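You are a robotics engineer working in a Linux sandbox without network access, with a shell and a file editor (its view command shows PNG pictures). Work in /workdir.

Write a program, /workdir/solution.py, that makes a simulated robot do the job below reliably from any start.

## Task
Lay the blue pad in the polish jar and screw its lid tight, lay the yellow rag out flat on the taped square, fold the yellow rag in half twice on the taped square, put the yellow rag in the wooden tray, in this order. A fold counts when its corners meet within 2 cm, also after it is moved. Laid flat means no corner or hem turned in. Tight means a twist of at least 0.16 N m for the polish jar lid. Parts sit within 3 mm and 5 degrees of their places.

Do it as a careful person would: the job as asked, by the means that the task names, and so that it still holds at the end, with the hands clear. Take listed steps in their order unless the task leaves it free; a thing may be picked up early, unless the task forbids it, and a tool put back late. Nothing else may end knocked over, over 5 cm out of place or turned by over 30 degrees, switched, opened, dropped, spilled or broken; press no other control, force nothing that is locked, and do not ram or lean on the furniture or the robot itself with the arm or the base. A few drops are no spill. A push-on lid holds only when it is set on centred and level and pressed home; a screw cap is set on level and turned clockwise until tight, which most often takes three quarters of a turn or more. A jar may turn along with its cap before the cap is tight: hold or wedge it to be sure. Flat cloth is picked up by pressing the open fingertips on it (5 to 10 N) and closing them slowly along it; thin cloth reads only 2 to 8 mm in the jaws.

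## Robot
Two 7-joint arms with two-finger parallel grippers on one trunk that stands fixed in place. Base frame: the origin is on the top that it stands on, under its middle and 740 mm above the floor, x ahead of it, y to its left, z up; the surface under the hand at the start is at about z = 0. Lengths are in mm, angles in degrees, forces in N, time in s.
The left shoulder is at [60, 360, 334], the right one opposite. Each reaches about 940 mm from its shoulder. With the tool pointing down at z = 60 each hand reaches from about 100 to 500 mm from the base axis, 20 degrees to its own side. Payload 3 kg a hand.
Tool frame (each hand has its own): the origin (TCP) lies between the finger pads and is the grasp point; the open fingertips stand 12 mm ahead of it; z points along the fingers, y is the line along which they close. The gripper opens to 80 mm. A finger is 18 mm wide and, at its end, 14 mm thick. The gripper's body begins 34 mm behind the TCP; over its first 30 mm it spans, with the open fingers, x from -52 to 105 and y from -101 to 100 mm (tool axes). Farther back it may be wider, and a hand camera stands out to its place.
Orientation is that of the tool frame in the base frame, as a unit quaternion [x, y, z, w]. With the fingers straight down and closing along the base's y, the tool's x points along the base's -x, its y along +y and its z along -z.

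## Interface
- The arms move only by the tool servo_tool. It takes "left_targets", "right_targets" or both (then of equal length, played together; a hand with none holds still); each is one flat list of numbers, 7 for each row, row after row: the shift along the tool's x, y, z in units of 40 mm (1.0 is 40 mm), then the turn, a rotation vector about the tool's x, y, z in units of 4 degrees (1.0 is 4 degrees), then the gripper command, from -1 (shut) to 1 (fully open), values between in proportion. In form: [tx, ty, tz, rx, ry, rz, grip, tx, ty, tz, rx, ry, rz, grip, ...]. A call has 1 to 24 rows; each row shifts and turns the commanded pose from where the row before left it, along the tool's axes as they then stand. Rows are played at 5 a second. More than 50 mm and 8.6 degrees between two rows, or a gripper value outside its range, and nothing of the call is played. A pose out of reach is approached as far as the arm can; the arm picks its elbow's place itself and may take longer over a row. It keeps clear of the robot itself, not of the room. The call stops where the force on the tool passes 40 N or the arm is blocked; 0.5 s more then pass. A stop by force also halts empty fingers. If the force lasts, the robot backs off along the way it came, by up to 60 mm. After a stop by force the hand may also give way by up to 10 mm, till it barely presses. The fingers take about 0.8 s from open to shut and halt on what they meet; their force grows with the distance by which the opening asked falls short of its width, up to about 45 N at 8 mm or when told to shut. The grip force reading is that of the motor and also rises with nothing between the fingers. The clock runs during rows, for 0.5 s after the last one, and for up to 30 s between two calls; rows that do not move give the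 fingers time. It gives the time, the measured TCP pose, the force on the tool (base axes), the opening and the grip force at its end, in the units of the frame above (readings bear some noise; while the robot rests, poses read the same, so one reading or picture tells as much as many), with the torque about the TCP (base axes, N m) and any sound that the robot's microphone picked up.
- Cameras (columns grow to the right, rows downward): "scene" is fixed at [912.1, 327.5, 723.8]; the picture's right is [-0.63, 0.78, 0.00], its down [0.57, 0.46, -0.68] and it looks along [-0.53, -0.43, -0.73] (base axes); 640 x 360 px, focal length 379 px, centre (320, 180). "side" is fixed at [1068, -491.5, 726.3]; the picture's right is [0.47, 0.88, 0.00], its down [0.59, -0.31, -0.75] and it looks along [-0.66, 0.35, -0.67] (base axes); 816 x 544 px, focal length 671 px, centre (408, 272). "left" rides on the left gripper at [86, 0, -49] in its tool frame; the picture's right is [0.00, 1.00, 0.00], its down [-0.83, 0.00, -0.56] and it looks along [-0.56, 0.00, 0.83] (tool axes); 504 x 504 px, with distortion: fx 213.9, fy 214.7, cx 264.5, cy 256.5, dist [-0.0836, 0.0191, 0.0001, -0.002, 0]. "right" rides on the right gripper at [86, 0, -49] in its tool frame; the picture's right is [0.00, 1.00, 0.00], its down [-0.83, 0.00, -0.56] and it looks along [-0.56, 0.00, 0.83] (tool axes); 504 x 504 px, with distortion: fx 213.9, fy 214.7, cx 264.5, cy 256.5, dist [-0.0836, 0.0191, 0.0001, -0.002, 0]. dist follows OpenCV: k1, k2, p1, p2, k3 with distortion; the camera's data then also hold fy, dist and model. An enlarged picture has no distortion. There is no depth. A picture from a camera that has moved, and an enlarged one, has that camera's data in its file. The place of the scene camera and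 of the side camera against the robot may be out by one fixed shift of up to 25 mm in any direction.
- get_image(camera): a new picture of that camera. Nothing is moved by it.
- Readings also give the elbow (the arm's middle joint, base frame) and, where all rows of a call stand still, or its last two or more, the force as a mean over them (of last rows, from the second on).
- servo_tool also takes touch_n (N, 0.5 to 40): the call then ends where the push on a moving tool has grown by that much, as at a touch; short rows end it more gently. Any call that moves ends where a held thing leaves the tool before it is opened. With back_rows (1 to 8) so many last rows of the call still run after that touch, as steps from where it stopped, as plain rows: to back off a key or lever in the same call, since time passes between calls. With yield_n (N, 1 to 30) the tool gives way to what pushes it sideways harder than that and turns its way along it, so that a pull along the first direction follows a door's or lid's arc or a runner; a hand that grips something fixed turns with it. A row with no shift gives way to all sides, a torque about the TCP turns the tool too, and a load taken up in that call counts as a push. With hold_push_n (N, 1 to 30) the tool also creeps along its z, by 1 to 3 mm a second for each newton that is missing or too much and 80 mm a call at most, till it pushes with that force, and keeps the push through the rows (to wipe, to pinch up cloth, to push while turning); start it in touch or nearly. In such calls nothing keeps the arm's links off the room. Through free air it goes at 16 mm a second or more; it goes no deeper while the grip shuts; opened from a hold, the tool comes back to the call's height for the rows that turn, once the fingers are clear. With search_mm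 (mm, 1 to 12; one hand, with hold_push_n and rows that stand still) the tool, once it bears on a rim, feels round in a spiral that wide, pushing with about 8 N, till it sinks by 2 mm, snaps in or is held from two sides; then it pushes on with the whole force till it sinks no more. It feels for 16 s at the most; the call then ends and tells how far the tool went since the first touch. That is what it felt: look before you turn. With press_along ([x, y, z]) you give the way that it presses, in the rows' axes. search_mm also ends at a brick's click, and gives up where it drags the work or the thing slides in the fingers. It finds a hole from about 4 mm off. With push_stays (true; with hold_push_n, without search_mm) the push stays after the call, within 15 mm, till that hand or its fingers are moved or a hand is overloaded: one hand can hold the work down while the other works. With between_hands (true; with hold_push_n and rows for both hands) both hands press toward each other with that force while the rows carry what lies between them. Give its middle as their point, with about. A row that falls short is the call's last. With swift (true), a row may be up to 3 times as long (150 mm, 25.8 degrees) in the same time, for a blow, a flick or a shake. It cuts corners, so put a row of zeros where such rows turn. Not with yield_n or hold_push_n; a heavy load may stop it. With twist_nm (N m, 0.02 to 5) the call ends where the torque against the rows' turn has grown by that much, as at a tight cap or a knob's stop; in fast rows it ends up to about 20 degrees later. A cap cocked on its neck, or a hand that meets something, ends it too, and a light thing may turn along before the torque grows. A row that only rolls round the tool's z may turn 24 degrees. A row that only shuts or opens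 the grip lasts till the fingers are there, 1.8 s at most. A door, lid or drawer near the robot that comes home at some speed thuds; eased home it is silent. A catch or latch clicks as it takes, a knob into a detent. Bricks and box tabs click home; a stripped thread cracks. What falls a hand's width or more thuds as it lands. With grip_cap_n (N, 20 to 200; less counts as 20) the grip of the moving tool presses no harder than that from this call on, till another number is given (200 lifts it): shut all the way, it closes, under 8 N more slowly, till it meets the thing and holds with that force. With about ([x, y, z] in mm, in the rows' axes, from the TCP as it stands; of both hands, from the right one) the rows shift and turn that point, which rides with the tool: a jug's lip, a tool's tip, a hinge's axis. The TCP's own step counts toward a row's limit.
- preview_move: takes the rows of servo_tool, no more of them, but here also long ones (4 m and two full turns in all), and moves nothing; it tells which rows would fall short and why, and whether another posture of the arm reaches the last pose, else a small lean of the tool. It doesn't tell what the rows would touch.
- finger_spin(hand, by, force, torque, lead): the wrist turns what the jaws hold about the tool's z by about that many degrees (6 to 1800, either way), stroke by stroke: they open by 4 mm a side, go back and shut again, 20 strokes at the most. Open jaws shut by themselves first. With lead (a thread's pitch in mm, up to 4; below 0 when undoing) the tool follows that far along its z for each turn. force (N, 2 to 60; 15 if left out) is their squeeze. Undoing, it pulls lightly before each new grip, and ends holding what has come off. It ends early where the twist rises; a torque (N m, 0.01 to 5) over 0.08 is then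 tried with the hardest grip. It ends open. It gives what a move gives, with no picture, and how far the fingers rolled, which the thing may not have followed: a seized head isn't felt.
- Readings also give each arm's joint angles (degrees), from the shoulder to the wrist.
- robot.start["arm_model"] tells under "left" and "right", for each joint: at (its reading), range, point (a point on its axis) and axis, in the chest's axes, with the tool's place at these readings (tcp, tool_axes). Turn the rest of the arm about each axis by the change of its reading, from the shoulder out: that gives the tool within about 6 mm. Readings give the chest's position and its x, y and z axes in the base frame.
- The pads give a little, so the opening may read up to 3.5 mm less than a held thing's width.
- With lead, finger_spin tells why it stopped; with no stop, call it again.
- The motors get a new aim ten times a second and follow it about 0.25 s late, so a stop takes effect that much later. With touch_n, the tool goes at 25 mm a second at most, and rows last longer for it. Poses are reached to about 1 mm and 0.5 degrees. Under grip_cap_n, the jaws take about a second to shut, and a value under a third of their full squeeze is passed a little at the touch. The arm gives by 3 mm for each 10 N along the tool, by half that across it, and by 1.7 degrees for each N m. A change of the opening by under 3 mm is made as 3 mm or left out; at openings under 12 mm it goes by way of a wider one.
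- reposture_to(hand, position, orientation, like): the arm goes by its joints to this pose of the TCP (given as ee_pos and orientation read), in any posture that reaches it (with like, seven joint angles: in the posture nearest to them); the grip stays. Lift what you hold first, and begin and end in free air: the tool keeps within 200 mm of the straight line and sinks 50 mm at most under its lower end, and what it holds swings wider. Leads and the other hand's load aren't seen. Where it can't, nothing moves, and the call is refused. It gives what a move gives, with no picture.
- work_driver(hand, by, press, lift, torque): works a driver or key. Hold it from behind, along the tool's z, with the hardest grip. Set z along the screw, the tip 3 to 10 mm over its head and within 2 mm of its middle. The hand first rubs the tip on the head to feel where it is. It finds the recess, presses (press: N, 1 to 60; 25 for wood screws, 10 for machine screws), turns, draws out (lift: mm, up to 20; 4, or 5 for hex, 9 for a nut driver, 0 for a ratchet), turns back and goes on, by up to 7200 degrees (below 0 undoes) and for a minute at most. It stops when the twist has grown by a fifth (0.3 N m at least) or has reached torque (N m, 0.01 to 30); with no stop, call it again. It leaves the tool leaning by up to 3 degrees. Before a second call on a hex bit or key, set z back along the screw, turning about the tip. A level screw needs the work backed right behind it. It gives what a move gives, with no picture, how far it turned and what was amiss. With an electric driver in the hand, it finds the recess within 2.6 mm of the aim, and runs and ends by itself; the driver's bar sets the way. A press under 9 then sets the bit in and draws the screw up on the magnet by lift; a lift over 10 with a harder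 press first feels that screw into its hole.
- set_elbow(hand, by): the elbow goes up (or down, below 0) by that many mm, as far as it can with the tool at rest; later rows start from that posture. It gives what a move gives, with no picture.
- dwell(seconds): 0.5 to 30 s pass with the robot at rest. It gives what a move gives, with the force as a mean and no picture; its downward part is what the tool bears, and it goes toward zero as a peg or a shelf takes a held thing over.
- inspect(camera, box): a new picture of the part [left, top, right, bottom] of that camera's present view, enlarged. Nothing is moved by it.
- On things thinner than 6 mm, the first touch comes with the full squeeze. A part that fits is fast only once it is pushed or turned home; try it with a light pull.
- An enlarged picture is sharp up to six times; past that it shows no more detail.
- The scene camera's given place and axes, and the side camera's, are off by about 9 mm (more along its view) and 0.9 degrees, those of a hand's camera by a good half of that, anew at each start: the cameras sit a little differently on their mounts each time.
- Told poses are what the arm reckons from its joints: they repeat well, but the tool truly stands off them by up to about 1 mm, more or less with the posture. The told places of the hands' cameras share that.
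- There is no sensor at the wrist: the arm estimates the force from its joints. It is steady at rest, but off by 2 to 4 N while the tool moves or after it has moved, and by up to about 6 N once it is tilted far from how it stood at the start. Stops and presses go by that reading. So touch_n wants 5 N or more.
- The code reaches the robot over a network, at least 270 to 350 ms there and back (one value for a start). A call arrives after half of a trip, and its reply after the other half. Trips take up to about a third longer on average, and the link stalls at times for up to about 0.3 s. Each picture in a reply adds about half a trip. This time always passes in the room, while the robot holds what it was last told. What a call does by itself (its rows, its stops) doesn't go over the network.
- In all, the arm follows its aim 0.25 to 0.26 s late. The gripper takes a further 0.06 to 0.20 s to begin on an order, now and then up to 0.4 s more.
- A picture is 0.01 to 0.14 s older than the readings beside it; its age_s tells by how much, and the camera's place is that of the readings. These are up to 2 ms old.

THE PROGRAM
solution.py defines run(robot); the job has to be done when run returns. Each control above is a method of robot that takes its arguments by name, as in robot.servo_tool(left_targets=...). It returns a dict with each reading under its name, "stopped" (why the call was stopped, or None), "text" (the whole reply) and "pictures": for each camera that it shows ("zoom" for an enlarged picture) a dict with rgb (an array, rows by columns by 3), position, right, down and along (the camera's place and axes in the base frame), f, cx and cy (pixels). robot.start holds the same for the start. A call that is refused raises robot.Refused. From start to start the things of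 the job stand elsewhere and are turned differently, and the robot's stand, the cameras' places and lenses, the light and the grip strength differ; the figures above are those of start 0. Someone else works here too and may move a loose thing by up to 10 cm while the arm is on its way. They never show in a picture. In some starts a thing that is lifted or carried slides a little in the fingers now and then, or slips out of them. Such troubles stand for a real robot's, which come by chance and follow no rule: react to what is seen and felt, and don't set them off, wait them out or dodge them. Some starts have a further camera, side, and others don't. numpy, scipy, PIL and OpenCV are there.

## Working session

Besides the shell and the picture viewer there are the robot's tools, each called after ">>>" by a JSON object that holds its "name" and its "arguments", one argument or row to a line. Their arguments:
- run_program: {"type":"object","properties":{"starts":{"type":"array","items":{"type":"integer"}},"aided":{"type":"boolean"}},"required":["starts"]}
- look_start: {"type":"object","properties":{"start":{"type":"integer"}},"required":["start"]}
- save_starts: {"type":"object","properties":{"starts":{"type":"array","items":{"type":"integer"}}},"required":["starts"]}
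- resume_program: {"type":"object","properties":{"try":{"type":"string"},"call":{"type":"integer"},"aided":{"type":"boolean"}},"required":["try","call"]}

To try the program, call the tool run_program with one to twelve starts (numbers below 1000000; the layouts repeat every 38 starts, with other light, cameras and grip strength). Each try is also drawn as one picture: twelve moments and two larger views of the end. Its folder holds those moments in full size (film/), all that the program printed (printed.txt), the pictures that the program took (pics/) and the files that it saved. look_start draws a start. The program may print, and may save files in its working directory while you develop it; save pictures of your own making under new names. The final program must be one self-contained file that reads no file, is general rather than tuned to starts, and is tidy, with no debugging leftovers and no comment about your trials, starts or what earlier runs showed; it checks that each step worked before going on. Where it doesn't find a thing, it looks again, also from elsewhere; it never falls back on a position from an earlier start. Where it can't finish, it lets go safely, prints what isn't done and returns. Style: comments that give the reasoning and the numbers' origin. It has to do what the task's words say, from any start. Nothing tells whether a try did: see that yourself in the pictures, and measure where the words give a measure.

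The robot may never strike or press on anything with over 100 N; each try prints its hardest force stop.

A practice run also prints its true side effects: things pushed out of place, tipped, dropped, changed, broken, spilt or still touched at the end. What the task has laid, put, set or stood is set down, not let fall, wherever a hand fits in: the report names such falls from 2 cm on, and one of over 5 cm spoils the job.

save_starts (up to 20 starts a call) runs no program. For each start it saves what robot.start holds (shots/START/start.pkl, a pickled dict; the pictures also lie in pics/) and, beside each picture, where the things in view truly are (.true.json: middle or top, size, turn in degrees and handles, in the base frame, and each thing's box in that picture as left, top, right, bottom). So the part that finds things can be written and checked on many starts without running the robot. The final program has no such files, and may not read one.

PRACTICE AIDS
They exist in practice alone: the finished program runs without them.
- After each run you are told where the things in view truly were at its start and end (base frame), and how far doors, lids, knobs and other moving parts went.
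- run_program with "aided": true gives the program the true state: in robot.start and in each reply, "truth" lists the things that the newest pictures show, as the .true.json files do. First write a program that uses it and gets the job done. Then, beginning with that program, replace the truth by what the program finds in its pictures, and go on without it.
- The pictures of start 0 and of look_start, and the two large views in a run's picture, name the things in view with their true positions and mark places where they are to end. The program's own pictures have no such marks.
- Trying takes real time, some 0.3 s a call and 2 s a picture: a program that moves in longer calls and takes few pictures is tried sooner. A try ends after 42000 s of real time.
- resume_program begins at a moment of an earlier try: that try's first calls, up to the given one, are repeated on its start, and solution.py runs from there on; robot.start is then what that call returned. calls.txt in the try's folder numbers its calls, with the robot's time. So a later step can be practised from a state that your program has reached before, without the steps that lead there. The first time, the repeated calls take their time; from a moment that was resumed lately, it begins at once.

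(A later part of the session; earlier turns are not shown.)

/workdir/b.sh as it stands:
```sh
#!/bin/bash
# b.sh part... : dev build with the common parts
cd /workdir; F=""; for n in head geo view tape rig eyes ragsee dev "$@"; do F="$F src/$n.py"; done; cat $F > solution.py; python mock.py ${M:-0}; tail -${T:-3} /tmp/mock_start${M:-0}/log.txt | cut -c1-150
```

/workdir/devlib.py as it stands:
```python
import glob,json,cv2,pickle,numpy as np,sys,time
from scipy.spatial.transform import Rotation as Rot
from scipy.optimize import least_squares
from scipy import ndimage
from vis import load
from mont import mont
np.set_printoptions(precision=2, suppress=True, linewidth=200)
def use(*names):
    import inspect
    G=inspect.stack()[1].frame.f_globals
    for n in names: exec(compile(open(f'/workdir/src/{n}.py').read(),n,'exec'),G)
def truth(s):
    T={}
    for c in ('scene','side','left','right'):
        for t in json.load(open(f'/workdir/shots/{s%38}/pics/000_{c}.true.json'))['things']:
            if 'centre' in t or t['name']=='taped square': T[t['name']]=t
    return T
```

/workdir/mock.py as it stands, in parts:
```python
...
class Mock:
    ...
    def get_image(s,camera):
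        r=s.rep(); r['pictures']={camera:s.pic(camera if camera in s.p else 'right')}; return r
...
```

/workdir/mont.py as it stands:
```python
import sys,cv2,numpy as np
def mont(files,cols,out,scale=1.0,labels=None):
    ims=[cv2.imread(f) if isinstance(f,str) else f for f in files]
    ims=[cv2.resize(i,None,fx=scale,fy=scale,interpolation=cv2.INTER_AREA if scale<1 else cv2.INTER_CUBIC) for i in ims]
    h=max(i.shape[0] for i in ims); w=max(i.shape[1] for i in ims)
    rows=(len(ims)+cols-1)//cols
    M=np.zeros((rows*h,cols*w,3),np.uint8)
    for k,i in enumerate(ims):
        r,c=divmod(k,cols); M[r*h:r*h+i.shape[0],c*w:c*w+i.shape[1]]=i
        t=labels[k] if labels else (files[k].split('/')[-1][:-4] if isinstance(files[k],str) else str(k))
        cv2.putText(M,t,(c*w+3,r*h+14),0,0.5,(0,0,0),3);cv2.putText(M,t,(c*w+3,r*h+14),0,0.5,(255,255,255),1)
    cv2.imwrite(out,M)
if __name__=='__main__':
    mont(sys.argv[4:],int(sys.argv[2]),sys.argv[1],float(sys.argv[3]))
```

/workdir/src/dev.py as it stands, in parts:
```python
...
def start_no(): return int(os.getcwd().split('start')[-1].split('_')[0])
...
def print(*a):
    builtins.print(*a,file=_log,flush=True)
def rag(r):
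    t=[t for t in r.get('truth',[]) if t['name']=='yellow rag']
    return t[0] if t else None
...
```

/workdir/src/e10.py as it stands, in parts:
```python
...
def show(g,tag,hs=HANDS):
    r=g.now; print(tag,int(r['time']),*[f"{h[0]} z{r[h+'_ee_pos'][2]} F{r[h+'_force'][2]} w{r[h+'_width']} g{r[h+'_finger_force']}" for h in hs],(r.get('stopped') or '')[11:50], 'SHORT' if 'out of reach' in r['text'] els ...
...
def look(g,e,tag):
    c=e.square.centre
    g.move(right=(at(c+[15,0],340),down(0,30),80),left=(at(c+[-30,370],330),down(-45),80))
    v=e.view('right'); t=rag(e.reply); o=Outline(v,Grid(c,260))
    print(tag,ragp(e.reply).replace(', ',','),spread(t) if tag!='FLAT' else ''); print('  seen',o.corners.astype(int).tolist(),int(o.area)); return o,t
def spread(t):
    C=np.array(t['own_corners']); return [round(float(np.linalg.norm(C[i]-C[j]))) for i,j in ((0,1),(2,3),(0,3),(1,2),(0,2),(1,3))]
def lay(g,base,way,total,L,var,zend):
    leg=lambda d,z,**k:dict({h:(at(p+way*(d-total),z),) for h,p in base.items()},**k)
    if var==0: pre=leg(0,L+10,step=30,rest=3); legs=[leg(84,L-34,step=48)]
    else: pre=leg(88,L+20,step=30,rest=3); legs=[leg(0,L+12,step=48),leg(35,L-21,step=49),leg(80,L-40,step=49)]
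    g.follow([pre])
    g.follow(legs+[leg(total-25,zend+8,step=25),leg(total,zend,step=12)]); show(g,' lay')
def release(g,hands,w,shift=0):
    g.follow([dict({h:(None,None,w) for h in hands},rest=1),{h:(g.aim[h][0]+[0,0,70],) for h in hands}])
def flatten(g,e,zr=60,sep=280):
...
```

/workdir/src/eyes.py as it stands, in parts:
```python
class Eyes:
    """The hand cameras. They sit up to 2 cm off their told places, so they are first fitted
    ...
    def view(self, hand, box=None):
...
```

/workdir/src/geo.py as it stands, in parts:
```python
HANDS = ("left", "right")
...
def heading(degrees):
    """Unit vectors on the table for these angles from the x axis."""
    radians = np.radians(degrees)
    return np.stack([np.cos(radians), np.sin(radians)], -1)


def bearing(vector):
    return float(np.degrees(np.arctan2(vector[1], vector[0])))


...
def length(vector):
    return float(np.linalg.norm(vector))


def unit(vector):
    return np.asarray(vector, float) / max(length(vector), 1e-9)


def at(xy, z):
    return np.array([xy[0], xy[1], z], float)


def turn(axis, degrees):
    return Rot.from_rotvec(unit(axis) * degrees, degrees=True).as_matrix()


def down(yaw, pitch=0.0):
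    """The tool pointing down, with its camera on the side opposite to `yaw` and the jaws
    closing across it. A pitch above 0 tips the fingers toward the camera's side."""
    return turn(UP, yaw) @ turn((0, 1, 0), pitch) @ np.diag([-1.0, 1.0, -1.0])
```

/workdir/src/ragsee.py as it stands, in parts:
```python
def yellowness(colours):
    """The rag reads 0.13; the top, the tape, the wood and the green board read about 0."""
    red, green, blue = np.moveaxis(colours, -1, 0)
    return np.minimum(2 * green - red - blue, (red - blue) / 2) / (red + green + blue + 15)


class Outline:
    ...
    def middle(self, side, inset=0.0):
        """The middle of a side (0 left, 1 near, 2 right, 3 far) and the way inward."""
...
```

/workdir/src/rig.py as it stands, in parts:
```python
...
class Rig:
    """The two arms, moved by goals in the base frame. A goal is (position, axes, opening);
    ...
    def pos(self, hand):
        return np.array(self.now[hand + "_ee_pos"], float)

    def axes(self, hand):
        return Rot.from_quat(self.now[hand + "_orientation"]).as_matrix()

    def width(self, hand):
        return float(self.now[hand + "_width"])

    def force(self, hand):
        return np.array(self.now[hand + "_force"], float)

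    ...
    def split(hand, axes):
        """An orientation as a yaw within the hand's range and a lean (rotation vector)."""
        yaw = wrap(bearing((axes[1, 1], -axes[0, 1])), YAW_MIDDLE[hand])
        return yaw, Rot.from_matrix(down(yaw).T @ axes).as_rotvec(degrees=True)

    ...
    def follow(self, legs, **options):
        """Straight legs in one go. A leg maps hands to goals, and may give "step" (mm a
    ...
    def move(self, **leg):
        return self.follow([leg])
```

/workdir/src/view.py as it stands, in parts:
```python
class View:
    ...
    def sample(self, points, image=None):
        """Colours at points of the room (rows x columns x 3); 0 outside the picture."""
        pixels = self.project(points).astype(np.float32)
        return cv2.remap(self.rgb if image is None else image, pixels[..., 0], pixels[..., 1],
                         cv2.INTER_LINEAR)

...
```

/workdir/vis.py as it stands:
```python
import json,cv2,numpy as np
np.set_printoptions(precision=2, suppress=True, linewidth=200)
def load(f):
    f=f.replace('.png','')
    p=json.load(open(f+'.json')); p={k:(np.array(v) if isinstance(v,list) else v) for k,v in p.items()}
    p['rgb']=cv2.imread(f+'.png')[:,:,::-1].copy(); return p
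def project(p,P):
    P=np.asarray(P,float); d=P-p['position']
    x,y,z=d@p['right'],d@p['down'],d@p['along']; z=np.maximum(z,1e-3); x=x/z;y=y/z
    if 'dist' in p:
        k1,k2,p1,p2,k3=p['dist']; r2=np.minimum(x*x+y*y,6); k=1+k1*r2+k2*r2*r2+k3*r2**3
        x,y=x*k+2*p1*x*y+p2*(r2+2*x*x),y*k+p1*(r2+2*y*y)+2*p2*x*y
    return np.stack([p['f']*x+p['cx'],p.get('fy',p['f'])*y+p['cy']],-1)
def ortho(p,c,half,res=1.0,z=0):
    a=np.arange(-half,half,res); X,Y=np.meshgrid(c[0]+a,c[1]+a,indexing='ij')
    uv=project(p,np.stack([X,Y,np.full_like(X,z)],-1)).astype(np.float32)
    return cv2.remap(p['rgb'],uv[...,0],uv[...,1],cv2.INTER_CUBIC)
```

View /tmp/a.png

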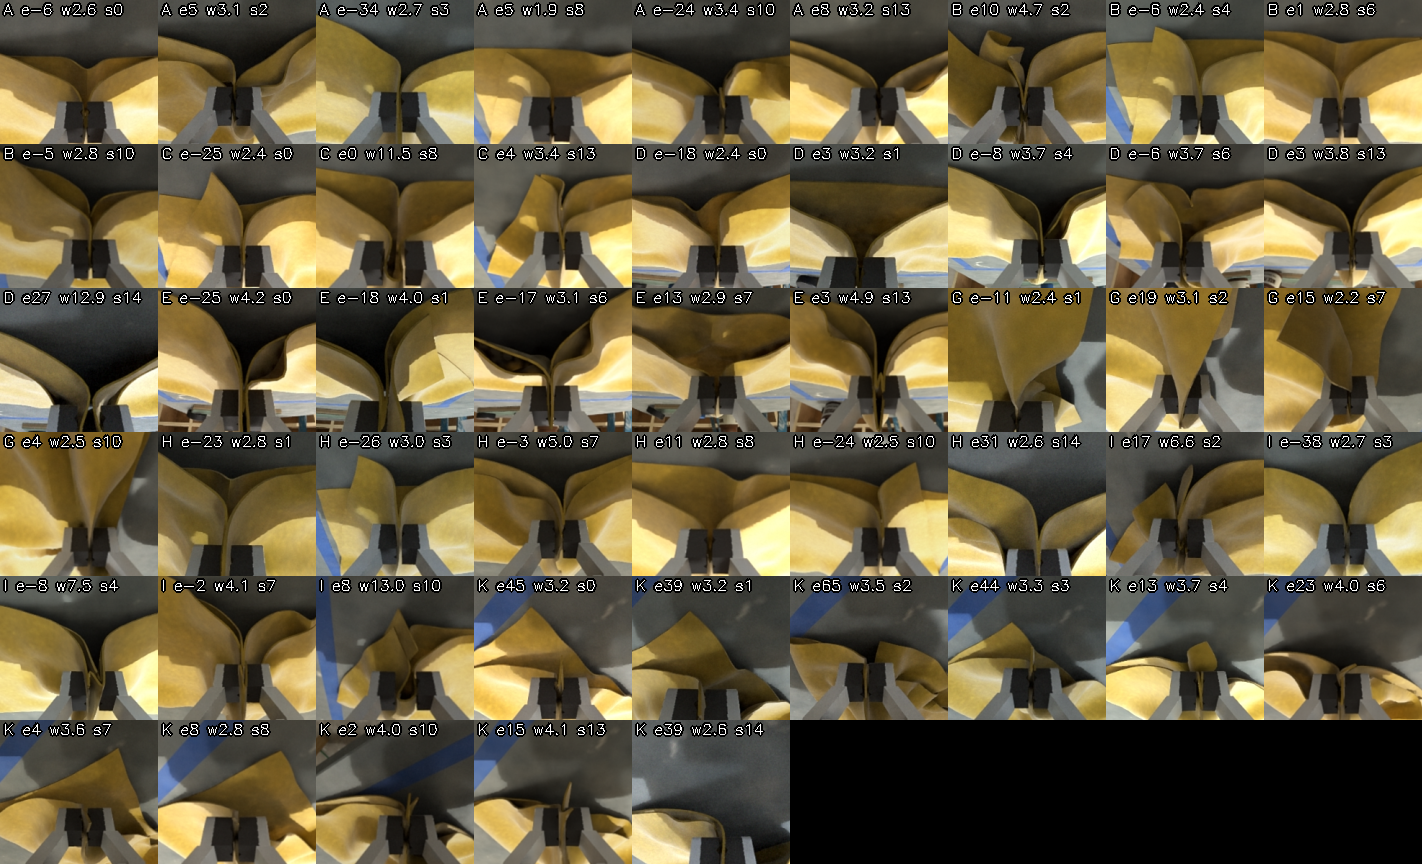

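```bash
cd /workdir && cat > src/m11.py <<'E'
def roll(g,h): return float(np.degrees(np.arcsin(g.axes(h)[2,1])))
def pinch2(g,goals,w,press,st=8,level=True,tag=''):
    # goals: hand -> (contact xy, yaw, tilt)
    P={}
    for h,(xy,yaw,tilt) in goals.items():
        R=down(yaw,-tilt); c=R@np.array([9. if tilt else 0,0,14.3]); P[h]=[at(xy,0)-c,R]
    leg=lambda dz,w,**k:dict({h:(p+[0,0,dz],R,w) for h,(p,R) in P.items()},**k)
    for k in range(3):
        g.follow([leg(45,w),leg(10,w,step=20),leg(3.5,w,step=4,rest=1)]) if k==0 else g.follow([leg(12,w,rest=3),leg(3.5,w,step=4,rest=1)])
        r0=[roll(g,h) for h in goals]
        if level and k==0:
            for h,r in zip(goals,r0): P[h][1]=P[h][1]@turn((1,0,0),r*np.sign(-P[h][1][2,2]))
        dz=0.5-press/1.9
        ok=g.follow([leg(dz,w,step=1,rest=1)])
        print('  ',tag,'down',*[f"{h[0]} roll {a:.2f}>{roll(g,h):.2f} z{g.pos(h)[2]-P[h][0][2]:.1f} F{g.force(h)[2]} M{np.array(g.now[h+'_moment'])@g.axes(h)[:,0]:.2f}" for h,a in zip(goals,r0)])
        for j in range(3):
            if not ok and 'force' in (g.now['stopped'] or ''): break
            now=max(g.width(h) for h in goals)
            legs=[leg(dz,now,step=1)] if not ok else []
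            ok=g.follow(legs+[leg(dz+0.06*(-1)**i,x) for i,x in enumerate(np.arange(w-st,11,-st).tolist()+[0]) if x<now-2 or x==0])
            if ok: return P
        show(g,'   STOP'); press=max(press-2,2)
    return P
VAR={'a':(60,6,0,8,False),'b':(60,6,0,8,True),'c':(60,5,20,8,True),'d':(36,6,0,8,True),'e':(36,5,20,8,True),'f':(80,5,20,8,True),'g':(60,10,0,8,True),'h':(60,6,0,3.2,True)}
def corners(g): return np.array(rag(g.robot.get_image(camera='scene'))['own_corners'])[:,:2].astype(float)
def main(robot):
    g=Rig(robot); s=start_no(); e=Eyes(g)
    k=[0,1,2,3,4,5,6,7,8,10,13,14].index(s)
    o,t=flatten(g,e)
    if not t or t['lies_open']<0.8: return
    C=corners(g)
    g.move(right=(at([650,-200],200),down(180)),left=(at([300,-40],200),down(0)))
    for j in range(5):
        name='abcdefgh'[(k*5+j*3)%8] if j<4 else 'bcce'[k%4]; w,press,tilt,st,level=VAR[name]
        n=(C[2]+C[3])/2; f=(C[0]+C[1])/2; u=unit(f-n); v=np.array([-u[1],u[0]]); a=bearing(u); ins=10 if tilt else 14
        P=pinch2(g,{'left':(n+ins*u,a,tilt),'right':(f-ins*u,a+180,tilt)},w,press,st,level,name)
        D=(corners(g)-C)@v
        print('P',name,f'near asym {(D[2]+D[3])/2:.1f} gather {(D[3]-D[2])/2:.1f} w{g.width("left")} far asym {(D[0]+D[1])/2:.1f} gather {(D[0]-D[1])/2:.1f} w{g.width("right")} side {length(C[2]-C[3]):.0f} {length(C[0]-C[1]):.0f} t{int(g.now["time"])}')
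        if j==4: break
        leg=lambda dz,w,**k:dict({h:(p+[0,0,dz],R,w) for h,(p,R) in P.items()},**k)
        g.follow([leg(-0.6,6)]+[leg(-0.6+0.06*(-1)**i,x) for i,x in enumerate(range(16,81,16))]+[leg(-0.6,80,rest=2)]); g.follow([leg(45,80)])
        C=corners(g)
    hf=length(f-n)/2-14; m=np.array([480,-56.]); L=165+(60-w)/2
    g.follow([dict(right=(at(f-14*u,200),down(a+180)),left=(at(n+14*u,200),down(a)),step=25),dict(right=(at([480+hf,-140],200),down(180)),left=(at([480-hf,-140],200),down(0)),step=25)])
    lay(g,{'right':m+[hf,0],'left':m-[hf,0]},np.array([0,1.]),250,L,2,22)
    release(g,HANDS,40)
    g.move(right=(at([600,-300],250),down(90)),left=(at([400,100],250),down(-45)))
    o,t=look(g,e,'FOLD1')
    if max(spread(t)[:2])>50: return
    for j in range(3):
        tilt,press,st=[(20,4,3.2),(0,5,3.2),(20,6,8),(20,6,3.2)][(k+j)%4]
        hem,inw=o.middle(2,20); cre,_=o.middle(0,10); v=unit(cre-hem); a=bearing(v)
        g.move(right=(at(hem-[0,30],200),down(a)),left=(at(cre+[0,50],200),down(a+180)))
        P=pinch2(g,{'right':(hem,a,tilt),'left':(cre,a+180,0)},80,press,st)
        leg=lambda dz,w,**k:dict({h:(p+[0,0,dz],R,w) for h,(p,R) in P.items()},**k)
        g.follow([leg(36,0,step=12,rest=1)]); V=e.view('right'); e.view('left'); al=at((-inw[1],inw[0]),0)
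        y=yellowness(V.sample(np.array([[at(hem+inw*i,1)+al*j for j in(-6,0,6)] for i in(-8,-2,4)]))).mean(1)*100
        print('TWO',(tilt,press,st),'yel',y,'w',g.width('right'),g.width('left'))
        if y.max()<6 and min(g.width('right'),g.width('left'))>1: break
        g.follow([leg(3,0,step=12),leg(-0.3,6,step=1)]+[leg(-0.3+0.06*(-1)**i,x) for i,x in enumerate(range(16,81,16))]+[leg(-0.3,80,rest=2)]); g.follow([leg(80,80)])
        g.move(right=(at([600,-300],250),down(90)),left=(at([400,100],250),down(-45))); o,t=look(g,e,'AGAIN')
    else: return
    hf=length(P['left'][0][:2]-P['right'][0][:2])/2; m=np.array([395,-130.]); Rr=down(90,-tilt); dz=P['right'][0][2]-14.3
    g.follow([leg(200,0,step=25),dict(right=(at([480,-130-hf],215),Rr),left=(at([480,-130+hf],215),down(-90)),step=25)])
    lay(g,{'right':m-[0,hf],'left':m+[0,hf]},np.array([-1.,0]),270,175,2,26)
    release(g,HANDS,40)
    g.move(right=(at([470,-260],250),down(60)),left=(at([400,100],250),down(-45)))
    o,t=look(g,e,'FOLD2')
    if max(spread(t))>60: return
    tray=[x for x in robot.start['truth'] if x['name']=='wooden tray'][0]; tc=np.array((tray.get('top') or tray['centre'])[:2]); ta=tray['yaw']-90
    p,inw=o.middle(1,16); yaw=bearing(inw)+90
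    P=pinch2(g,{'right':(p,yaw,0)},64,4)
    if k%2==0:
        way=-heading(ta); L=185
        Q=lambda d,z,**kw:dict(right=(at(tc+way*(d-112),z),down(ta+90)),**kw)
        g.follow([dict(right=(at(p,L+65),),step=25),Q(-45,L+65,step=30,rest=2),Q(-45,L+20,step=20),Q(15,L+12,step=20),Q(185,48,step=20),Q(195,42,step=10)])
    else:
        way=-heading(ta+90); Q=lambda d,z,**kw:dict(right=(at(tc+way*(d-112),z),down(ta+180)),**kw)
        g.follow([dict(right=(at(p,90),),step=20),Q(-130,110,step=20),Q(60,110,step=20),Q(185,55,step=20),Q(195,42,step=10)])
    show(g,' tray'); release(g,['right'],18)
    g.move(right=(at(tc-[10,0],300),down(0,30),80)); e.view('right'); t=rag(e.reply)
    print('TRAY',((np.array(t['own_corners'])[:,:2]-tc)@heading([ta,ta+90]).T).astype(int).tolist(),[c[2] for c in t['own_corners']],t['top_z'],spread(t))
E
M=1 T=6 ./b.sh e10 m11; python - <<'E'
from devlib import *
use('geo'); R=down(90,-20); print(R@[9,0,14.3],R@[-9,0,14.3],R[:,2])
R=down(30)@turn((1,0,0),0.7); r=np.degrees(np.arcsin(R[2,1])); R2=R@turn((1,0,0),r*np.sign(-R[2,2])); print(r,np.degrees(np.arcsin(R2[2,1])))
E
```

```text
mock ok 97 calls 184 s
AGAIN RAG [[660,-200,1],[660,-195,1],[300,-195,1],[300,-200,1]] open 1 top 62.0 [5, 5, 360, 360, 360, 360]
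  seen [[645, 41], [313, 41], [312, -321], [644, -322]] 121339
    down r roll -0.00>0.00 z-2.6 F0.0 M0.00 l roll -0.00>-0.00 z-2.7 F0.0 M0.00
TWO (20, 6, 3.2) yel [16. 16. 16.] w 3.0 3.0
AGAIN RAG [[660,-200,1],[660,-195,1],[300,-195,1],[300,-200,1]] open 1 top 62.0 [5, 5, 360, 360, 360, 360]
  seen [[645, 41], [313, 41], [312, -321], [644, -322]] 121339
[ -0.    -3.57 -16.52] [  0.    13.35 -10.36] [ 0.    0.34 -0.94]
-0.7 4.102126885487686e-17
```

```bash
cd /workdir && sed -i 's/y.max()<6/y.max()<600/; s/max(spread(t))>60/max(spread(t))>6000/' solution.py && python mock.py 1 && tail -2 /tmp/mock_start1/log.txt && python mock.py 0 && tail -2 /tmp/mock_start0/log.txt && T=0 ./b.sh e10 m11
```

```text
mock ok 84 calls 165 s
 tray 156 l z330.0 F0 w80.0 g1.0 r z42.0 F0 w3 g1.0  
TRAY [[241, 263], [242, 268], [-110, 343], [-111, 338]] [1, 1, 1, 1] 62.0 [5, 5, 360, 360, 360, 360]
mock ok 84 calls 164 s
 tray 159 l z330.0 F0 w80.0 g1.0 r z42.0 F0 w3 g1.0  
TRAY [[77, 310], [77, 315], [-280, 271], [-279, 266]] [1, 1, 1, 1] 62.0 [5, 5, 360, 360, 360, 360]
mock ok 97 calls 183 s
```

>>> {"name": "run_program", "arguments": {
  "starts": [0,1,2,3,4,5,6,7,8,10,13,14],
  "aided": true
}}

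```text
start 0: the program ran to its end; ended at 249 s after 86 calls; force stops 0; side effects: none; picture: runs/019_start0/film.png
truly, at the start (base frame, mm): polish jar middle [467.0, 188.0, 38.0], turned 161.0 degrees; blue polish pad middle [542.0, 163.0, 20.0], turned 161.0 degrees; polish jar lid middle [649.0, 168.0, 16.0], turned 90.0 degrees; yellow rag middle [472.0, -135.0, 19.0], its own corners [[579.0, -167.0, 1.0], [546.0, -86.0, 1.0], [496.0, -42.0, 24.0], [334.0, -226.0, 2.0]], 29% lying open; taped square top [480.0, -140.0, 0.0], turned 90.0 degrees; wooden tray top [545.0, -499.0, 6.0], turned 83.0 degrees; polish board middle [542.0, 163.0, 6.0], turned 161.0 degrees; wooden tray middle [545.0, -499.0, 20.0], turned 83.0 degrees
truly, at the end (base frame, mm): polish jar middle [467.0, 188.0, 38.0], turned 161.0 degrees; blue polish pad middle [542.0, 163.0, 20.0], turned 161.0 degrees; polish jar lid middle [649.0, 168.0, 16.0], turned 90.0 degrees; yellow rag middle [520.0, -501.0, 12.0], its own corners [[577.0, -608.0, 9.0], [577.0, -599.0, 8.0], [565.0, -610.0, 7.0], [610.0, -573.0, 8.0]], 25% lying open; taped square top [480.0, -140.0, 0.0], turned 90.0 degrees; wooden tray top [545.0, -499.0, 6.0], turned 83.0 degrees; wooden tray middle [545.0, -499.0, 20.0], turned 83.0 degrees; polish board middle [542.0, 163.0, 6.0], turned 161.0 degrees

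start 1: the program ran to its end; ended at 267 s after 84 calls; force stops 0; side effects: none; picture: runs/019_start1/film.png
truly, at the start (base frame, mm): polish jar middle [427.0, 193.0, 38.0], turned 164.0 degrees; blue polish pad middle [635.0, 179.0, 15.0], turned 50.0 degrees; polish jar lid middle [605.0, 108.0, 15.0], turned 114.0 degrees; yellow rag middle [472.0, -135.0, 19.0], its own corners [[579.0, -167.0, 1.0], [546.0, -86.0, 1.0], [496.0, -42.0, 24.0], [334.0, -226.0, 2.0]], 29% lying open; taped square top [480.0, -140.0, 0.0], turned 90.0 degrees; wooden tray top [479.0, -508.0, 6.0], turned 102.0 degrees; polish board middle [504.0, 171.0, 6.0], turned 164.0 degrees; wooden tray middle [479.0, -508.0, 20.0], turned 102.0 degrees
truly, at the end (base frame, mm): polish jar middle [427.0, 193.0, 38.0], turned 164.0 degrees; blue polish pad middle [635.0, 179.0, 15.0], turned 50.0 degrees; polish jar lid middle [605.0, 108.0, 15.0], turned 114.0 degrees; yellow rag middle [451.0, -398.0, 20.0], its own corners [[532.0, -332.0, 3.0], [500.0, -309.0, 3.0], [504.0, -309.0, 2.0], [505.0, -316.0, 1.0]], 22% lying open; taped square top [480.0, -140.0, 0.0], turned 90.0 degrees; wooden tray top [479.0, -508.0, 6.0], turned 102.0 degrees; wooden tray middle [479.0, -508.0, 20.0], turned 102.0 degrees; polish board middle [504.0, 171.0, 6.0], turned 164.0 degrees

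start 2: the program ran to its end; ended at 209 s after 76 calls; force stops 0; side effects: none; picture: runs/019_start2/film.png
truly, at the start (base frame, mm): polish jar middle [461.0, 175.0, 38.0], turned 174.0 degrees; blue polish pad middle [541.0, 166.0, 20.0], turned 174.0 degrees; polish jar lid middle [622.0, 178.0, 19.0], turned -51.0 degrees; yellow rag middle [472.0, -135.0, 19.0], its own corners [[579.0, -167.0, 1.0], [546.0, -86.0, 1.0], [496.0, -42.0, 24.0], [334.0, -226.0, 2.0]], 29% lying open; taped square top [480.0, -140.0, 0.0], turned 90.0 degrees; wooden tray top [473.0, -491.0, 6.0], turned 90.0 degrees; polish board middle [541.0, 166.0, 6.0], turned 174.0 degrees; wooden tray middle [473.0, -491.0, 20.0], turned 90.0 degrees
truly, at the end (base frame, mm): polish jar middle [461.0, 175.0, 38.0], turned 174.0 degrees; blue polish pad middle [541.0, 166.0, 20.0], turned 174.0 degrees; polish jar lid middle [622.0, 178.0, 19.0], turned -51.0 degrees; yellow rag middle [558.0, -132.0, 8.0], its own corners [[679.0, -190.0, 1.0], [654.0, -212.0, 1.0], [634.0, -214.0, 1.0], [593.0, -230.0, 2.0]], 29% lying open; taped square top [480.0, -140.0, 0.0], turned 90.0 degrees; wooden tray top [473.0, -491.0, 6.0], turned 90.0 degrees; polish board middle [541.0, 166.0, 6.0], turned 174.0 degrees

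start 3: the program ran to its end; ended at 189 s after 61 calls; force stops 0; side effects: none; picture: runs/019_start3/film.png
truly, at the start (base frame, mm): polish jar middle [451.0, 167.0, 38.0], turned 174.0 degrees; blue polish pad middle [530.0, 159.0, 20.0], turned 174.0 degrees; polish jar lid middle [632.0, 188.0, 16.0], turned -35.0 degrees; yellow rag middle [472.0, -135.0, 19.0], its own corners [[579.0, -167.0, 1.0], [546.0, -86.0, 1.0], [496.0, -42.0, 24.0], [334.0, -226.0, 2.0]], 29% lying open; taped square top [480.0, -140.0, 0.0], turned 90.0 degrees; wooden tray top [524.0, -503.0, 6.0], turned 92.0 degrees; polish board middle [530.0, 159.0, 6.0], turned 174.0 degrees; wooden tray middle [524.0, -503.0, 20.0], turned 92.0 degrees
truly, at the end (base frame, mm): polish jar middle [451.0, 167.0, 38.0], turned 174.0 degrees; blue polish pad middle [530.0, 159.0, 20.0], turned 174.0 degrees; polish jar lid middle [632.0, 188.0, 16.0], turned -35.0 degrees; yellow rag middle [379.0, -153.0, 9.0], its own corners [[533.0, -299.0, 1.0], [454.0, -8.0, 1.0], [183.0, -169.0, 1.0], [252.0, -174.0, 20.0]], 53% lying open; taped square top [480.0, -140.0, 0.0], turned 90.0 degrees; wooden tray top [524.0, -503.0, 6.0], turned 92.0 degrees; polish board middle [530.0, 159.0, 6.0], turned 174.0 degrees

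start 4: the program ran to its end; ended at 271 s after 85 calls; force stops 0; side effects: none; picture: runs/019_start4/film.png
truly, at the start (base frame, mm): polish jar middle [424.0, 187.0, 38.0], turned 173.0 degrees; blue polish pad middle [504.0, 177.0, 20.0], turned 173.0 degrees; polish jar lid middle [605.0, 199.0, 17.0], turned -16.0 degrees; yellow rag middle [472.0, -135.0, 19.0], its own corners [[579.0, -167.0, 1.0], [546.0, -86.0, 1.0], [496.0, -42.0, 24.0], [334.0, -226.0, 2.0]], 29% lying open; taped square top [480.0, -140.0, 0.0], turned 90.0 degrees; wooden tray top [534.0, -507.0, 6.0], turned 85.0 degrees; polish board middle [504.0, 177.0, 6.0], turned 173.0 degrees; wooden tray middle [534.0, -507.0, 20.0], turned 85.0 degrees
truly, at the end (base frame, mm): polish jar middle [424.0, 187.0, 38.0], turned 173.0 degrees; blue polish pad middle [504.0, 177.0, 20.0], turned 173.0 degrees; polish jar lid middle [605.0, 199.0, 17.0], turned -16.0 degrees; yellow rag middle [524.0, -506.0, 10.0], its own corners [[614.0, -584.0, 12.0], [612.0, -582.0, 10.0], [610.0, -594.0, 9.0], [604.0, -590.0, 7.0]], 26% lying open; taped square top [480.0, -140.0, 0.0], turned 90.0 degrees; wooden tray top [534.0, -507.0, 6.0], turned 85.0 degrees; wooden tray middle [534.0, -507.0, 20.0], turned 85.0 degrees; polish board middle [504.0, 177.0, 6.0], turned 173.0 degrees

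start 5: the program ran to its end; ended at 251 s after 84 calls; force stops 0; side effects: none; picture: runs/019_start5/film.png
truly, at the start (base frame, mm): polish jar middle [460.0, 180.0, 38.0], turned 164.0 degrees; blue polish pad middle [537.0, 157.0, 20.0], turned 164.0 degrees; polish jar lid middle [650.0, 158.0, 15.0], turned -65.0 degrees; yellow rag middle [472.0, -135.0, 19.0], its own corners [[579.0, -167.0, 1.0], [546.0, -86.0, 1.0], [496.0, -42.0, 24.0], [334.0, -226.0, 2.0]], 29% lying open; taped square top [480.0, -140.0, 0.0], turned 90.0 degrees; wooden tray top [474.0, -490.0, 6.0], turned 93.0 degrees; polish board middle [537.0, 157.0, 6.0], turned 164.0 degrees; wooden tray middle [474.0, -490.0, 20.0], turned 93.0 degrees
truly, at the end (base frame, mm): polish jar middle [460.0, 180.0, 38.0], turned 164.0 degrees; blue polish pad middle [537.0, 157.0, 20.0], turned 164.0 degrees; polish jar lid middle [650.0, 158.0, 15.0], turned -65.0 degrees; yellow rag middle [465.0, -418.0, 22.0], its own corners [[546.0, -348.0, 49.0], [537.0, -345.0, 45.0], [506.0, -329.0, 1.0], [547.0, -356.0, 8.0]], 24% lying open; taped square top [480.0, -140.0, 0.0], turned 90.0 degrees; wooden tray top [474.0, -490.0, 6.0], turned 93.0 degrees; wooden tray middle [474.0, -490.0, 20.0], turned 93.0 degrees; polish board middle [537.0, 157.0, 6.0], turned 164.0 degrees

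start 6: the program ran to its end; ended at 256 s after 79 calls; force stops 1, the hardest at 40 N; side effects: none; picture: runs/019_start6/film.png
truly, at the start (base frame, mm): polish jar middle [465.0, 148.0, 38.0], turned -163.0 degrees; blue polish pad middle [541.0, 171.0, 20.0], turned -163.0 degrees; polish jar lid middle [646.0, 196.0, 19.0], turned 62.0 degrees; yellow rag middle [472.0, -135.0, 19.0], its own corners [[579.0, -167.0, 1.0], [546.0, -86.0, 1.0], [496.0, -42.0, 24.0], [334.0, -226.0, 2.0]], 29% lying open; taped square top [480.0, -140.0, 0.0], turned 90.0 degrees; wooden tray top [526.0, -499.0, 6.0], turned 98.0 degrees; polish board middle [541.0, 171.0, 6.0], turned -163.0 degrees; wooden tray middle [526.0, -499.0, 20.0], turned 98.0 degrees
truly, at the end (base frame, mm): polish jar middle [465.0, 148.0, 38.0], turned -163.0 degrees; blue polish pad middle [541.0, 171.0, 20.0], turned -163.0 degrees; polish jar lid middle [646.0, 196.0, 19.0], turned 62.0 degrees; yellow rag middle [425.0, -125.0, 5.0], its own corners [[526.0, -211.0, 1.0], [540.0, -149.0, 1.0], [520.0, -175.0, 1.0], [499.0, -221.0, 1.0]], 30% lying open; taped square top [480.0, -140.0, 0.0], turned 90.0 degrees; wooden tray top [526.0, -499.0, 6.0], turned 98.0 degrees; polish board middle [541.0, 171.0, 6.0], turned -163.0 degrees

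start 7: the program ran to its end; ended at 312 s after 97 calls; force stops 0; side effects: none; picture: runs/019_start7/film.png
truly, at the start (base frame, mm): polish jar middle [433.0, 179.0, 38.0], turned 180.0 degrees; blue polish pad middle [513.0, 178.0, 20.0], turned 180.0 degrees; polish jar lid middle [633.0, 178.0, 18.0], turned -163.0 degrees; yellow rag middle [472.0, -135.0, 19.0], its own corners [[579.0, -167.0, 1.0], [546.0, -86.0, 1.0], [496.0, -42.0, 24.0], [334.0, -226.0, 2.0]], 29% lying open; taped square top [480.0, -140.0, 0.0], turned 90.0 degrees; wooden tray top [570.0, -493.0, 6.0], turned 87.0 degrees; polish board middle [513.0, 178.0, 6.0], turned 180.0 degrees; wooden tray middle [570.0, -493.0, 20.0], turned 87.0 degrees
truly, at the end (base frame, mm): polish jar middle [433.0, 179.0, 38.0], turned 180.0 degrees; blue polish pad middle [513.0, 178.0, 20.0], turned 180.0 degrees; polish jar lid middle [633.0, 178.0, 18.0], turned -163.0 degrees; yellow rag middle [477.0, -107.0, 4.0], its own corners [[664.0, -157.0, 3.0], [655.0, -159.0, 1.0], [291.0, -166.0, 1.0], [303.0, -174.0, 2.0]], 47% lying open; taped square top [480.0, -140.0, 0.0], turned 90.0 degrees; wooden tray top [570.0, -493.0, 6.0], turned 87.0 degrees; polish board middle [513.0, 178.0, 6.0], turned 180.0 degrees

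start 8: the program ran to its end; ended at 292 s after 97 calls; force stops 0; side effects: none; picture: runs/019_start8/film.png
truly, at the start (base frame, mm): polish jar middle [427.0, 191.0, 38.0], turned 173.0 degrees; blue polish pad middle [506.0, 181.0, 20.0], turned 173.0 degrees; polish jar lid middle [618.0, 124.0, 14.0], turned 142.0 degrees; yellow rag middle [472.0, -135.0, 19.0], its own corners [[579.0, -167.0, 1.0], [546.0, -86.0, 1.0], [496.0, -42.0, 24.0], [334.0, -226.0, 2.0]], 29% lying open; taped square top [480.0, -140.0, 0.0], turned 90.0 degrees; wooden tray top [561.0, -490.0, 6.0], turned 86.0 degrees; polish board middle [506.0, 181.0, 6.0], turned 173.0 degrees; wooden tray middle [561.0, -490.0, 20.0], turned 86.0 degrees
truly, at the end (base frame, mm): polish jar middle [427.0, 191.0, 38.0], turned 173.0 degrees; blue polish pad middle [506.0, 181.0, 20.0], turned 173.0 degrees; polish jar lid middle [618.0, 124.0, 14.0], turned 142.0 degrees; yellow rag middle [543.0, -485.0, 11.0], its own corners [[621.0, -565.0, 12.0], [640.0, -550.0, 10.0], [638.0, -560.0, 7.0], [646.0, -541.0, 8.0]], 26% lying open; taped square top [480.0, -140.0, 0.0], turned 90.0 degrees; wooden tray top [561.0, -490.0, 6.0], turned 86.0 degrees; wooden tray middle [561.0, -490.0, 20.0], turned 86.0 degrees; polish board middle [506.0, 181.0, 6.0], turned 173.0 degrees

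start 10: the program ran to its end; ended at 269 s after 86 calls; force stops 0; side effects: none; picture: runs/019_start10/film.png
truly, at the start (base frame, mm): polish jar middle [503.0, 168.0, 38.0], turned -175.0 degrees; blue polish pad middle [583.0, 175.0, 20.0], turned -175.0 degrees; polish jar lid middle [662.0, 182.0, 19.0], turned -175.0 degrees; yellow rag middle [472.0, -135.0, 19.0], its own corners [[579.0, -167.0, 1.0], [546.0, -86.0, 1.0], [496.0, -42.0, 24.0], [334.0, -226.0, 2.0]], 29% lying open; taped square top [480.0, -140.0, 0.0], turned 90.0 degrees; wooden tray top [567.0, -492.0, 6.0], turned 91.0 degrees; polish board middle [583.0, 175.0, 6.0], turned -175.0 degrees; wooden tray middle [567.0, -492.0, 20.0], turned 91.0 degrees
truly, at the end (base frame, mm): polish jar middle [503.0, 168.0, 38.0], turned -175.0 degrees; blue polish pad middle [583.0, 175.0, 20.0], turned -175.0 degrees; polish jar lid middle [662.0, 182.0, 19.0], turned -175.0 degrees; yellow rag middle [559.0, -420.0, 24.0], its own corners [[631.0, -347.0, 37.0], [635.0, -353.0, 34.0], [651.0, -355.0, 37.0], [636.0, -356.0, 8.0]], 23% lying open; taped square top [480.0, -140.0, 0.0], turned 90.0 degrees; wooden tray top [567.0, -492.0, 6.0], turned 91.0 degrees; wooden tray middle [567.0, -492.0, 20.0], turned 91.0 degrees; polish board middle [583.0, 175.0, 6.0], turned -175.0 degrees

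start 13: the program ran to its end; ended at 257 s after 84 calls; force stops 0; side effects: none; picture: runs/019_start13/film.png
truly, at the start (base frame, mm): polish jar middle [629.0, 94.0, 33.0], turned 82.0 degrees; blue polish pad middle [534.0, 183.0, 20.0], turned 163.0 degrees; polish jar lid middle [662.0, 181.0, 14.0], turned -101.0 degrees; yellow rag middle [472.0, -135.0, 19.0], its own corners [[579.0, -167.0, 1.0], [546.0, -86.0, 1.0], [496.0, -42.0, 24.0], [334.0, -226.0, 2.0]], 29% lying open; taped square top [480.0, -140.0, 0.0], turned 90.0 degrees; wooden tray top [498.0, -505.0, 6.0], turned 80.0 degrees; polish board middle [534.0, 183.0, 6.0], turned 163.0 degrees; wooden tray middle [498.0, -505.0, 20.0], turned 80.0 degrees
truly, at the end (base frame, mm): polish jar middle [629.0, 94.0, 33.0], turned 82.0 degrees; blue polish pad middle [534.0, 183.0, 20.0], turned 163.0 degrees; polish jar lid middle [662.0, 181.0, 14.0], turned -101.0 degrees; yellow rag middle [480.0, -503.0, 12.0], its own corners [[549.0, -541.0, 12.0], [574.0, -579.0, 9.0], [575.0, -577.0, 7.0], [545.0, -598.0, 7.0]], 26% lying open; taped square top [480.0, -140.0, 0.0], turned 90.0 degrees; wooden tray top [498.0, -505.0, 6.0], turned 80.0 degrees; wooden tray middle [498.0, -505.0, 20.0], turned 80.0 degrees; polish board middle [534.0, 183.0, 6.0], turned 163.0 degrees

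start 14: the program ran to its end; ended at 238 s after 75 calls; force stops 0; side effects: none; picture: runs/019_start14/film.png
truly, at the start (base frame, mm): polish jar middle [446.0, 176.0, 38.0], turned 172.0 degrees; blue polish pad middle [526.0, 166.0, 20.0], turned 172.0 degrees; polish jar lid middle [610.0, 171.0, 19.0], turned 82.0 degrees; yellow rag middle [472.0, -135.0, 19.0], its own corners [[579.0, -167.0, 1.0], [546.0, -86.0, 1.0], [496.0, -42.0, 24.0], [334.0, -226.0, 2.0]], 29% lying open; taped square top [480.0, -140.0, 0.0], turned 90.0 degrees; wooden tray top [477.0, -493.0, 6.0], turned 93.0 degrees; polish board middle [526.0, 166.0, 6.0], turned 172.0 degrees; wooden tray middle [477.0, -493.0, 20.0], turned 93.0 degrees
truly, at the end (base frame, mm): polish jar middle [446.0, 176.0, 38.0], turned 172.0 degrees; blue polish pad middle [526.0, 166.0, 20.0], turned 172.0 degrees; polish jar lid middle [610.0, 171.0, 19.0], turned 82.0 degrees; yellow rag middle [466.0, -112.0, 7.0], its own corners [[537.0, -242.0, 1.0], [557.0, -64.0, 1.0], [567.0, -127.0, 1.0], [529.0, -216.0, 1.0]], 31% lying open; taped square top [480.0, -140.0, 0.0], turned 90.0 degrees; wooden tray top [477.0, -493.0, 6.0], turned 93.0 degrees; polish board middle [526.0, 166.0, 6.0], turned 172.0 degrees
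```

```bash
cd /workdir; python - <<'E'
import re,numpy as np
R={}
for s in [0,1,2,3,4,5,6,7,8,10,13,14]:
    L=open(f'runs/019_start{s}/log.txt').read().split('\n'); out=[]
    for i,l in enumerate(L):
        if l.startswith('P '):
            t=l.split(); d=[x for x in L[i-2:i] if 'down' in x][-1]; r=re.findall(r'roll (\S+)>(\S+) z(\S+) F(\S+) M(\S+)',d)
            for k,(a,g,w) in enumerate(((4,6,7),(10,12,13))): R.setdefault(t[1],[]).append((k,float(t[a]),float(t[g]),float(t[w][1:]),*map(float,r[k])))
            last=f'{t[1]} {t[4]},{t[10]}'
        if l.startswith(('FOLD','AGAIN')): sp=eval(l[l.rindex('['):]); out.append(l[:5]+str(sp[:2] if l[4]!='2' else sp).replace(' ',''))
        if l.startswith('TWO'): out.append(l[4:].replace(' ','').replace('yel',' ').replace('w',' w'))
        if l.startswith('TRAY'): out.append('TRAY'+l[l.rindex('['):].replace(' ',''))
    print(s,last,*out)
for v in sorted(R):
    A=np.array(R[v])
    for k in (0,1):
        a=A[A[:,0]==k]; print(v,'nf'[k],'asym',a[:,1].round().astype(int),'gath',a[:,2].round().astype(int),'miss',int((a[:,3]<1).sum()),'roll',a[:,5].round(1))
A=np.vstack([R[v] for v in 'abgh'])
for k in (0,1):
    a=A[A[:,0]==k]; print(np.corrcoef(a[:,1],a[:,5])[0,1],np.corrcoef(a[:,1],a[:,8])[0,1],a[:,4].std(),a[:,6].mean(),a[:,6].std())
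E
```

```text
0 b 3.7,-2.4 FOLD1[8,3] (20,4,3.2) [2.2.2.] w4.03.6 FOLD2[9,13,32,14,20,25] TRAY[9,58,48,16,12,42]
1 c 7.2,2.1 FOLD1[7,20] (0,5,3.2) [1.1.-1.] w4.814.8 FOLD2[40,9,30,17,26,22] TRAY[39,7,31,4,36,9]
2 c -1.0,23.3 FOLD1[40,25] (20,6,8) [1.2.1.] w12.95.5 FOLD2[33,44,95,20,51,64]
3 e 10.5,7.1 FOLD1[302,72]
4 b -1.3,0.8 FOLD1[18,13] (20,4,3.2) [1.0.1.] w4.44.4 FOLD2[2,27,33,9,10,33] TRAY[3,7,13,12,11,12]
5 c -2.8,4.1 FOLD1[12,19] (0,5,3.2) [2.1.1.] w4.54.2 FOLD2[8,59,16,43,46,16] TRAY[10,50,42,56,65,40]
6 c 7.5,-13.0 FOLD1[38,32] (20,6,8) [1.1.1.] w3.73.1 FOLD2[64,51,29,33,36,83]
7 e 8.0,4.2 FOLD1[19,13] (20,6,3.2) [8.10.9.] w14.15.6 AGAIN[14,16] (20,4,3.2) [8.9.8.] w13.74.2 AGAIN[9,21] (0,5,3.2) [2.6.7.] w13.44.1 AGAIN[9,14]
8 b 5.3,0.4 FOLD1[8,15] (20,4,3.2) [5.5.9.] w13.04.7 AGAIN[10,13] (0,5,3.2) [3.3.3.] w4.04.3 FOLD2[25,24,10,8,18,29] TRAY[24,21,35,11,18,11]
10 c 4.1,6.1 FOLD1[18,16] (0,5,3.2) [1.0.2.] w4.34.7 FOLD2[11,13,31,24,35,20] TRAY[8,33,31,16,22,26]
13 c -4.4,-5.4 FOLD1[21,36] (20,6,8) [1.2.3.] w5.43.8 FOLD2[41,43,12,8,47,38] TRAY[46,37,57,3,45,35]
14 e -4.8,-9.1 FOLD1[48,25] (20,6,3.2) [-0.-3.0.] w4.14.4 FOLD2[179,97,27,64,119,155]
a n asym [ -1  -1  -1  14 -13   0   8  -1] gath [19 26 20 11 29 25 11 30] miss 0 roll [ 0.   0.  -0.1 -0.1 -0.  -0.1 -0.   0.2]
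a f asym [ -2  -1 -11   0   0   4 -12 -16] gath [23 29 14 20 20 23 21 12] miss 0 roll [ 0.  -0.1 -0.1  0.   0.   0.   0.   0.1]
b n asym [ 8  4 -1 -2 -2  5 14  5] gath [14 13 21 18 28  4  8 17] miss 0 roll [ 0.  -0.1  0.   0.  -0.1  0.  -0.1 -0.2]
b f asym [-3 -2  1  0  8  1 -2  0] gath [24 16 15 22 29 28 26 26] miss 0 roll [ 0.1  0.1  0.1 -0.  -0.  -0.   0.  -0. ]
c n asym [ 7 -1 -1  1  2 -2 -3  8  4 -6 -4 -4] gath [14 15 21 13 23 19 18  8 17 24 30 20] miss 0 roll [ 0.  -0.2 -0.   0.   0.2 -0.1 -0.1 -0.1  0.  -0.  -0.1  0.2]
c f asym [  2   1  23   1  -2   1   4 -13   6  -1  -5  -2] gath [12 22 25 18 20 20 21  9  6 19 20 28] miss 0 roll [ 0.  -0.2 -0.1 -0.1 -0.   0.1  0.  -0.   0.1 -0.   0.1 -0. ]
d n asym [-1  4  1 -2 10  1  9] gath [15  8 16 14  7 14  2] miss 0 roll [-0.   0.  -0.1 -0.  -0.1  0.1 -0. ]
d f asym [  2  11 -13   1   0  10  -6] gath [13  8  3 16 16 18  1] miss 1 roll [ 0.   0.   0.1  0.1  0.   0.  -0.1]
e n asym [10 -2  2 14  4  8 -5] gath [ 5 15 12  3  4  6 17] miss 0 roll [-0.1  0.  -0.2 -0.1  0.  -0.  -0.1]
e f asym [  7   0   0 -12  -2   4  -9] gath [ 3 18 14  8  6 14  5] miss 1 roll [-0.1 -0.   0.1 -0.1 -0.1  0.1 -0. ]
f n asym [-3 -2  2  4 -2 15  2] gath [34 35 36 26 32 22 30] miss 0 roll [ 0.  -0.1 -0.1  0.  -0.  -0.1 -0. ]
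f f asym [  5  -3   4  -2   3   0 -11] gath [40 33 30 36 38 33 27] miss 0 roll [-0.  0. -0.  0. -0. -0. -0.]
g n asym [ -5   5  -5 -10  10   5] gath [28 15 17 30 11  7] miss 0 roll [-0.  -0.1  0.  -0.1 -0.  -0.1]
g f asym [-2 23  2  0  2  4] gath [15 22 21 20 22 13] miss 0 roll [ 0.  -0.1 -0.1 -0.1  0.   0. ]
h n asym [ -4   2 -11   0  -1] gath [17 18 26 20 19] miss 0 roll [-0.1 -0.1 -0.1 -0.  -0.1]
h f asym [  0   0   2 -14   1] gath [23 20 18  8 22] miss 0 roll [ 0.   0.1 -0.   0.  -0. ]
-0.14378920146120155 -0.26365891473815706 0.15546117066004103 -0.05185185185185185 0.2973592046173192
-0.2674048846578883 -0.18921119872716788 0.1331954019069849 -0.2111111111111111 0.32923405311175674
```

```bash
cd /workdir && for s in 0 1 2 3 4 5 6 7 8 10 13 14; do grep -m1 "^P " runs/019_start$s/log.txt | sed 's/gather/g/g; s/asym//g'; done; for s in 0 1 4 5 8 10 13; do grep "^FOLD2" runs/019_start$s/log.txt | cut -c11-85; done; python - <<'E'
import glob,cv2
from vis import *
from mont import mont
ims=[];L=[]
for s in [0,1,4,5,8,10,13,6]:
    fs=sorted(glob.glob(f'runs/019_start{s}/pics/*_right.png')); 
    if s==6: fs.append(fs[-1])
    ims.append(cv2.resize(cv2.imread(fs[-3])[180:420,130:390],(260,260))); L.append(f'{s} pinch')
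    ims.append(ortho(load(fs[-2]),(480,-130),130,1.0)[:,:,::-1].copy()); L.append(f'{s} fold2')
    p=load(fs[-1]); ims.append(ortho(p,p['position'][:2]+[100,15],150,300/260,10)[:260,:260,::-1].copy()); L.append(f'{s} tray')
mont(ims,6,'/tmp/a.png',0.85,L)
E
```

```text
P a near  -1.4 g 19.4 w2.8 far  -1.7 g 22.6 w2.8 side 329 332 t71
P f near  -3.4 g 33.5 w6.8 far  4.7 g 39.9 w3.6 side 324 332 t74
P c near  -1.4 g 15.4 w3.1 far  1.3 g 21.5 w3.1 side 324 332 t69
P h near  -4.4 g 17.4 w6.9 far  -0.3 g 23.0 w2.4 side 325 333 t77
P e near  -2.1 g 15.0 w2.4 far  -0.3 g 17.7 w2.0 side 328 332 t74
P b near  -1.5 g 17.5 w3.1 far  0.5 g 22.5 w3.1 side 325 332 t71
P g near  -5.0 g 17.0 w3.4 far  2.2 g 21.3 w2.8 side 327 332 t76
P d near  -2.0 g 14.0 w2.9 far  1.0 g 16.0 w1.5 side 329 333 t71
P a near  -12.6 g 28.6 w2.5 far  0.4 g 20.3 w2.5 side 329 331 t64
P f near  -2.5 g 32.5 w2.2 far  2.9 g 38.0 w5.6 side 315 330 t74
P c near  -6.4 g 24.5 w3.1 far  -1.0 g 19.0 w2.5 side 326 330 t68
P h near  -1.4 g 19.4 w3.0 far  0.8 g 22.0 w3.0 side 330 332 t71
[[541,-222,2],[532,-220,1],[523,-230,3],[511,-233,1]] open 0.26 top 30.0 [9
[[537,-243,1],[545,-204,1],[535,-217,3],[526,-215,1]] open 0.3 top 20.0 [40
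[[562,-194,5],[561,-194,3],[561,-203,1],[539,-218,4]] open 0.27 top 21.0 [2
[[544,-216,2],[540,-209,1],[567,-176,1],[529,-221,1]] open 0.28 top 21.0 [8
[[546,-210,6],[559,-189,3],[558,-197,1],[537,-208,3]] open 0.27 top 29.0 [2
[[540,-210,3],[531,-216,3],[515,-234,3],[512,-222,1]] open 0.26 top 25.0 [1
[[542,-226,1],[565,-192,3],[564,-184,1],[535,-216,1]] open 0.28 top 26.0 [4
```

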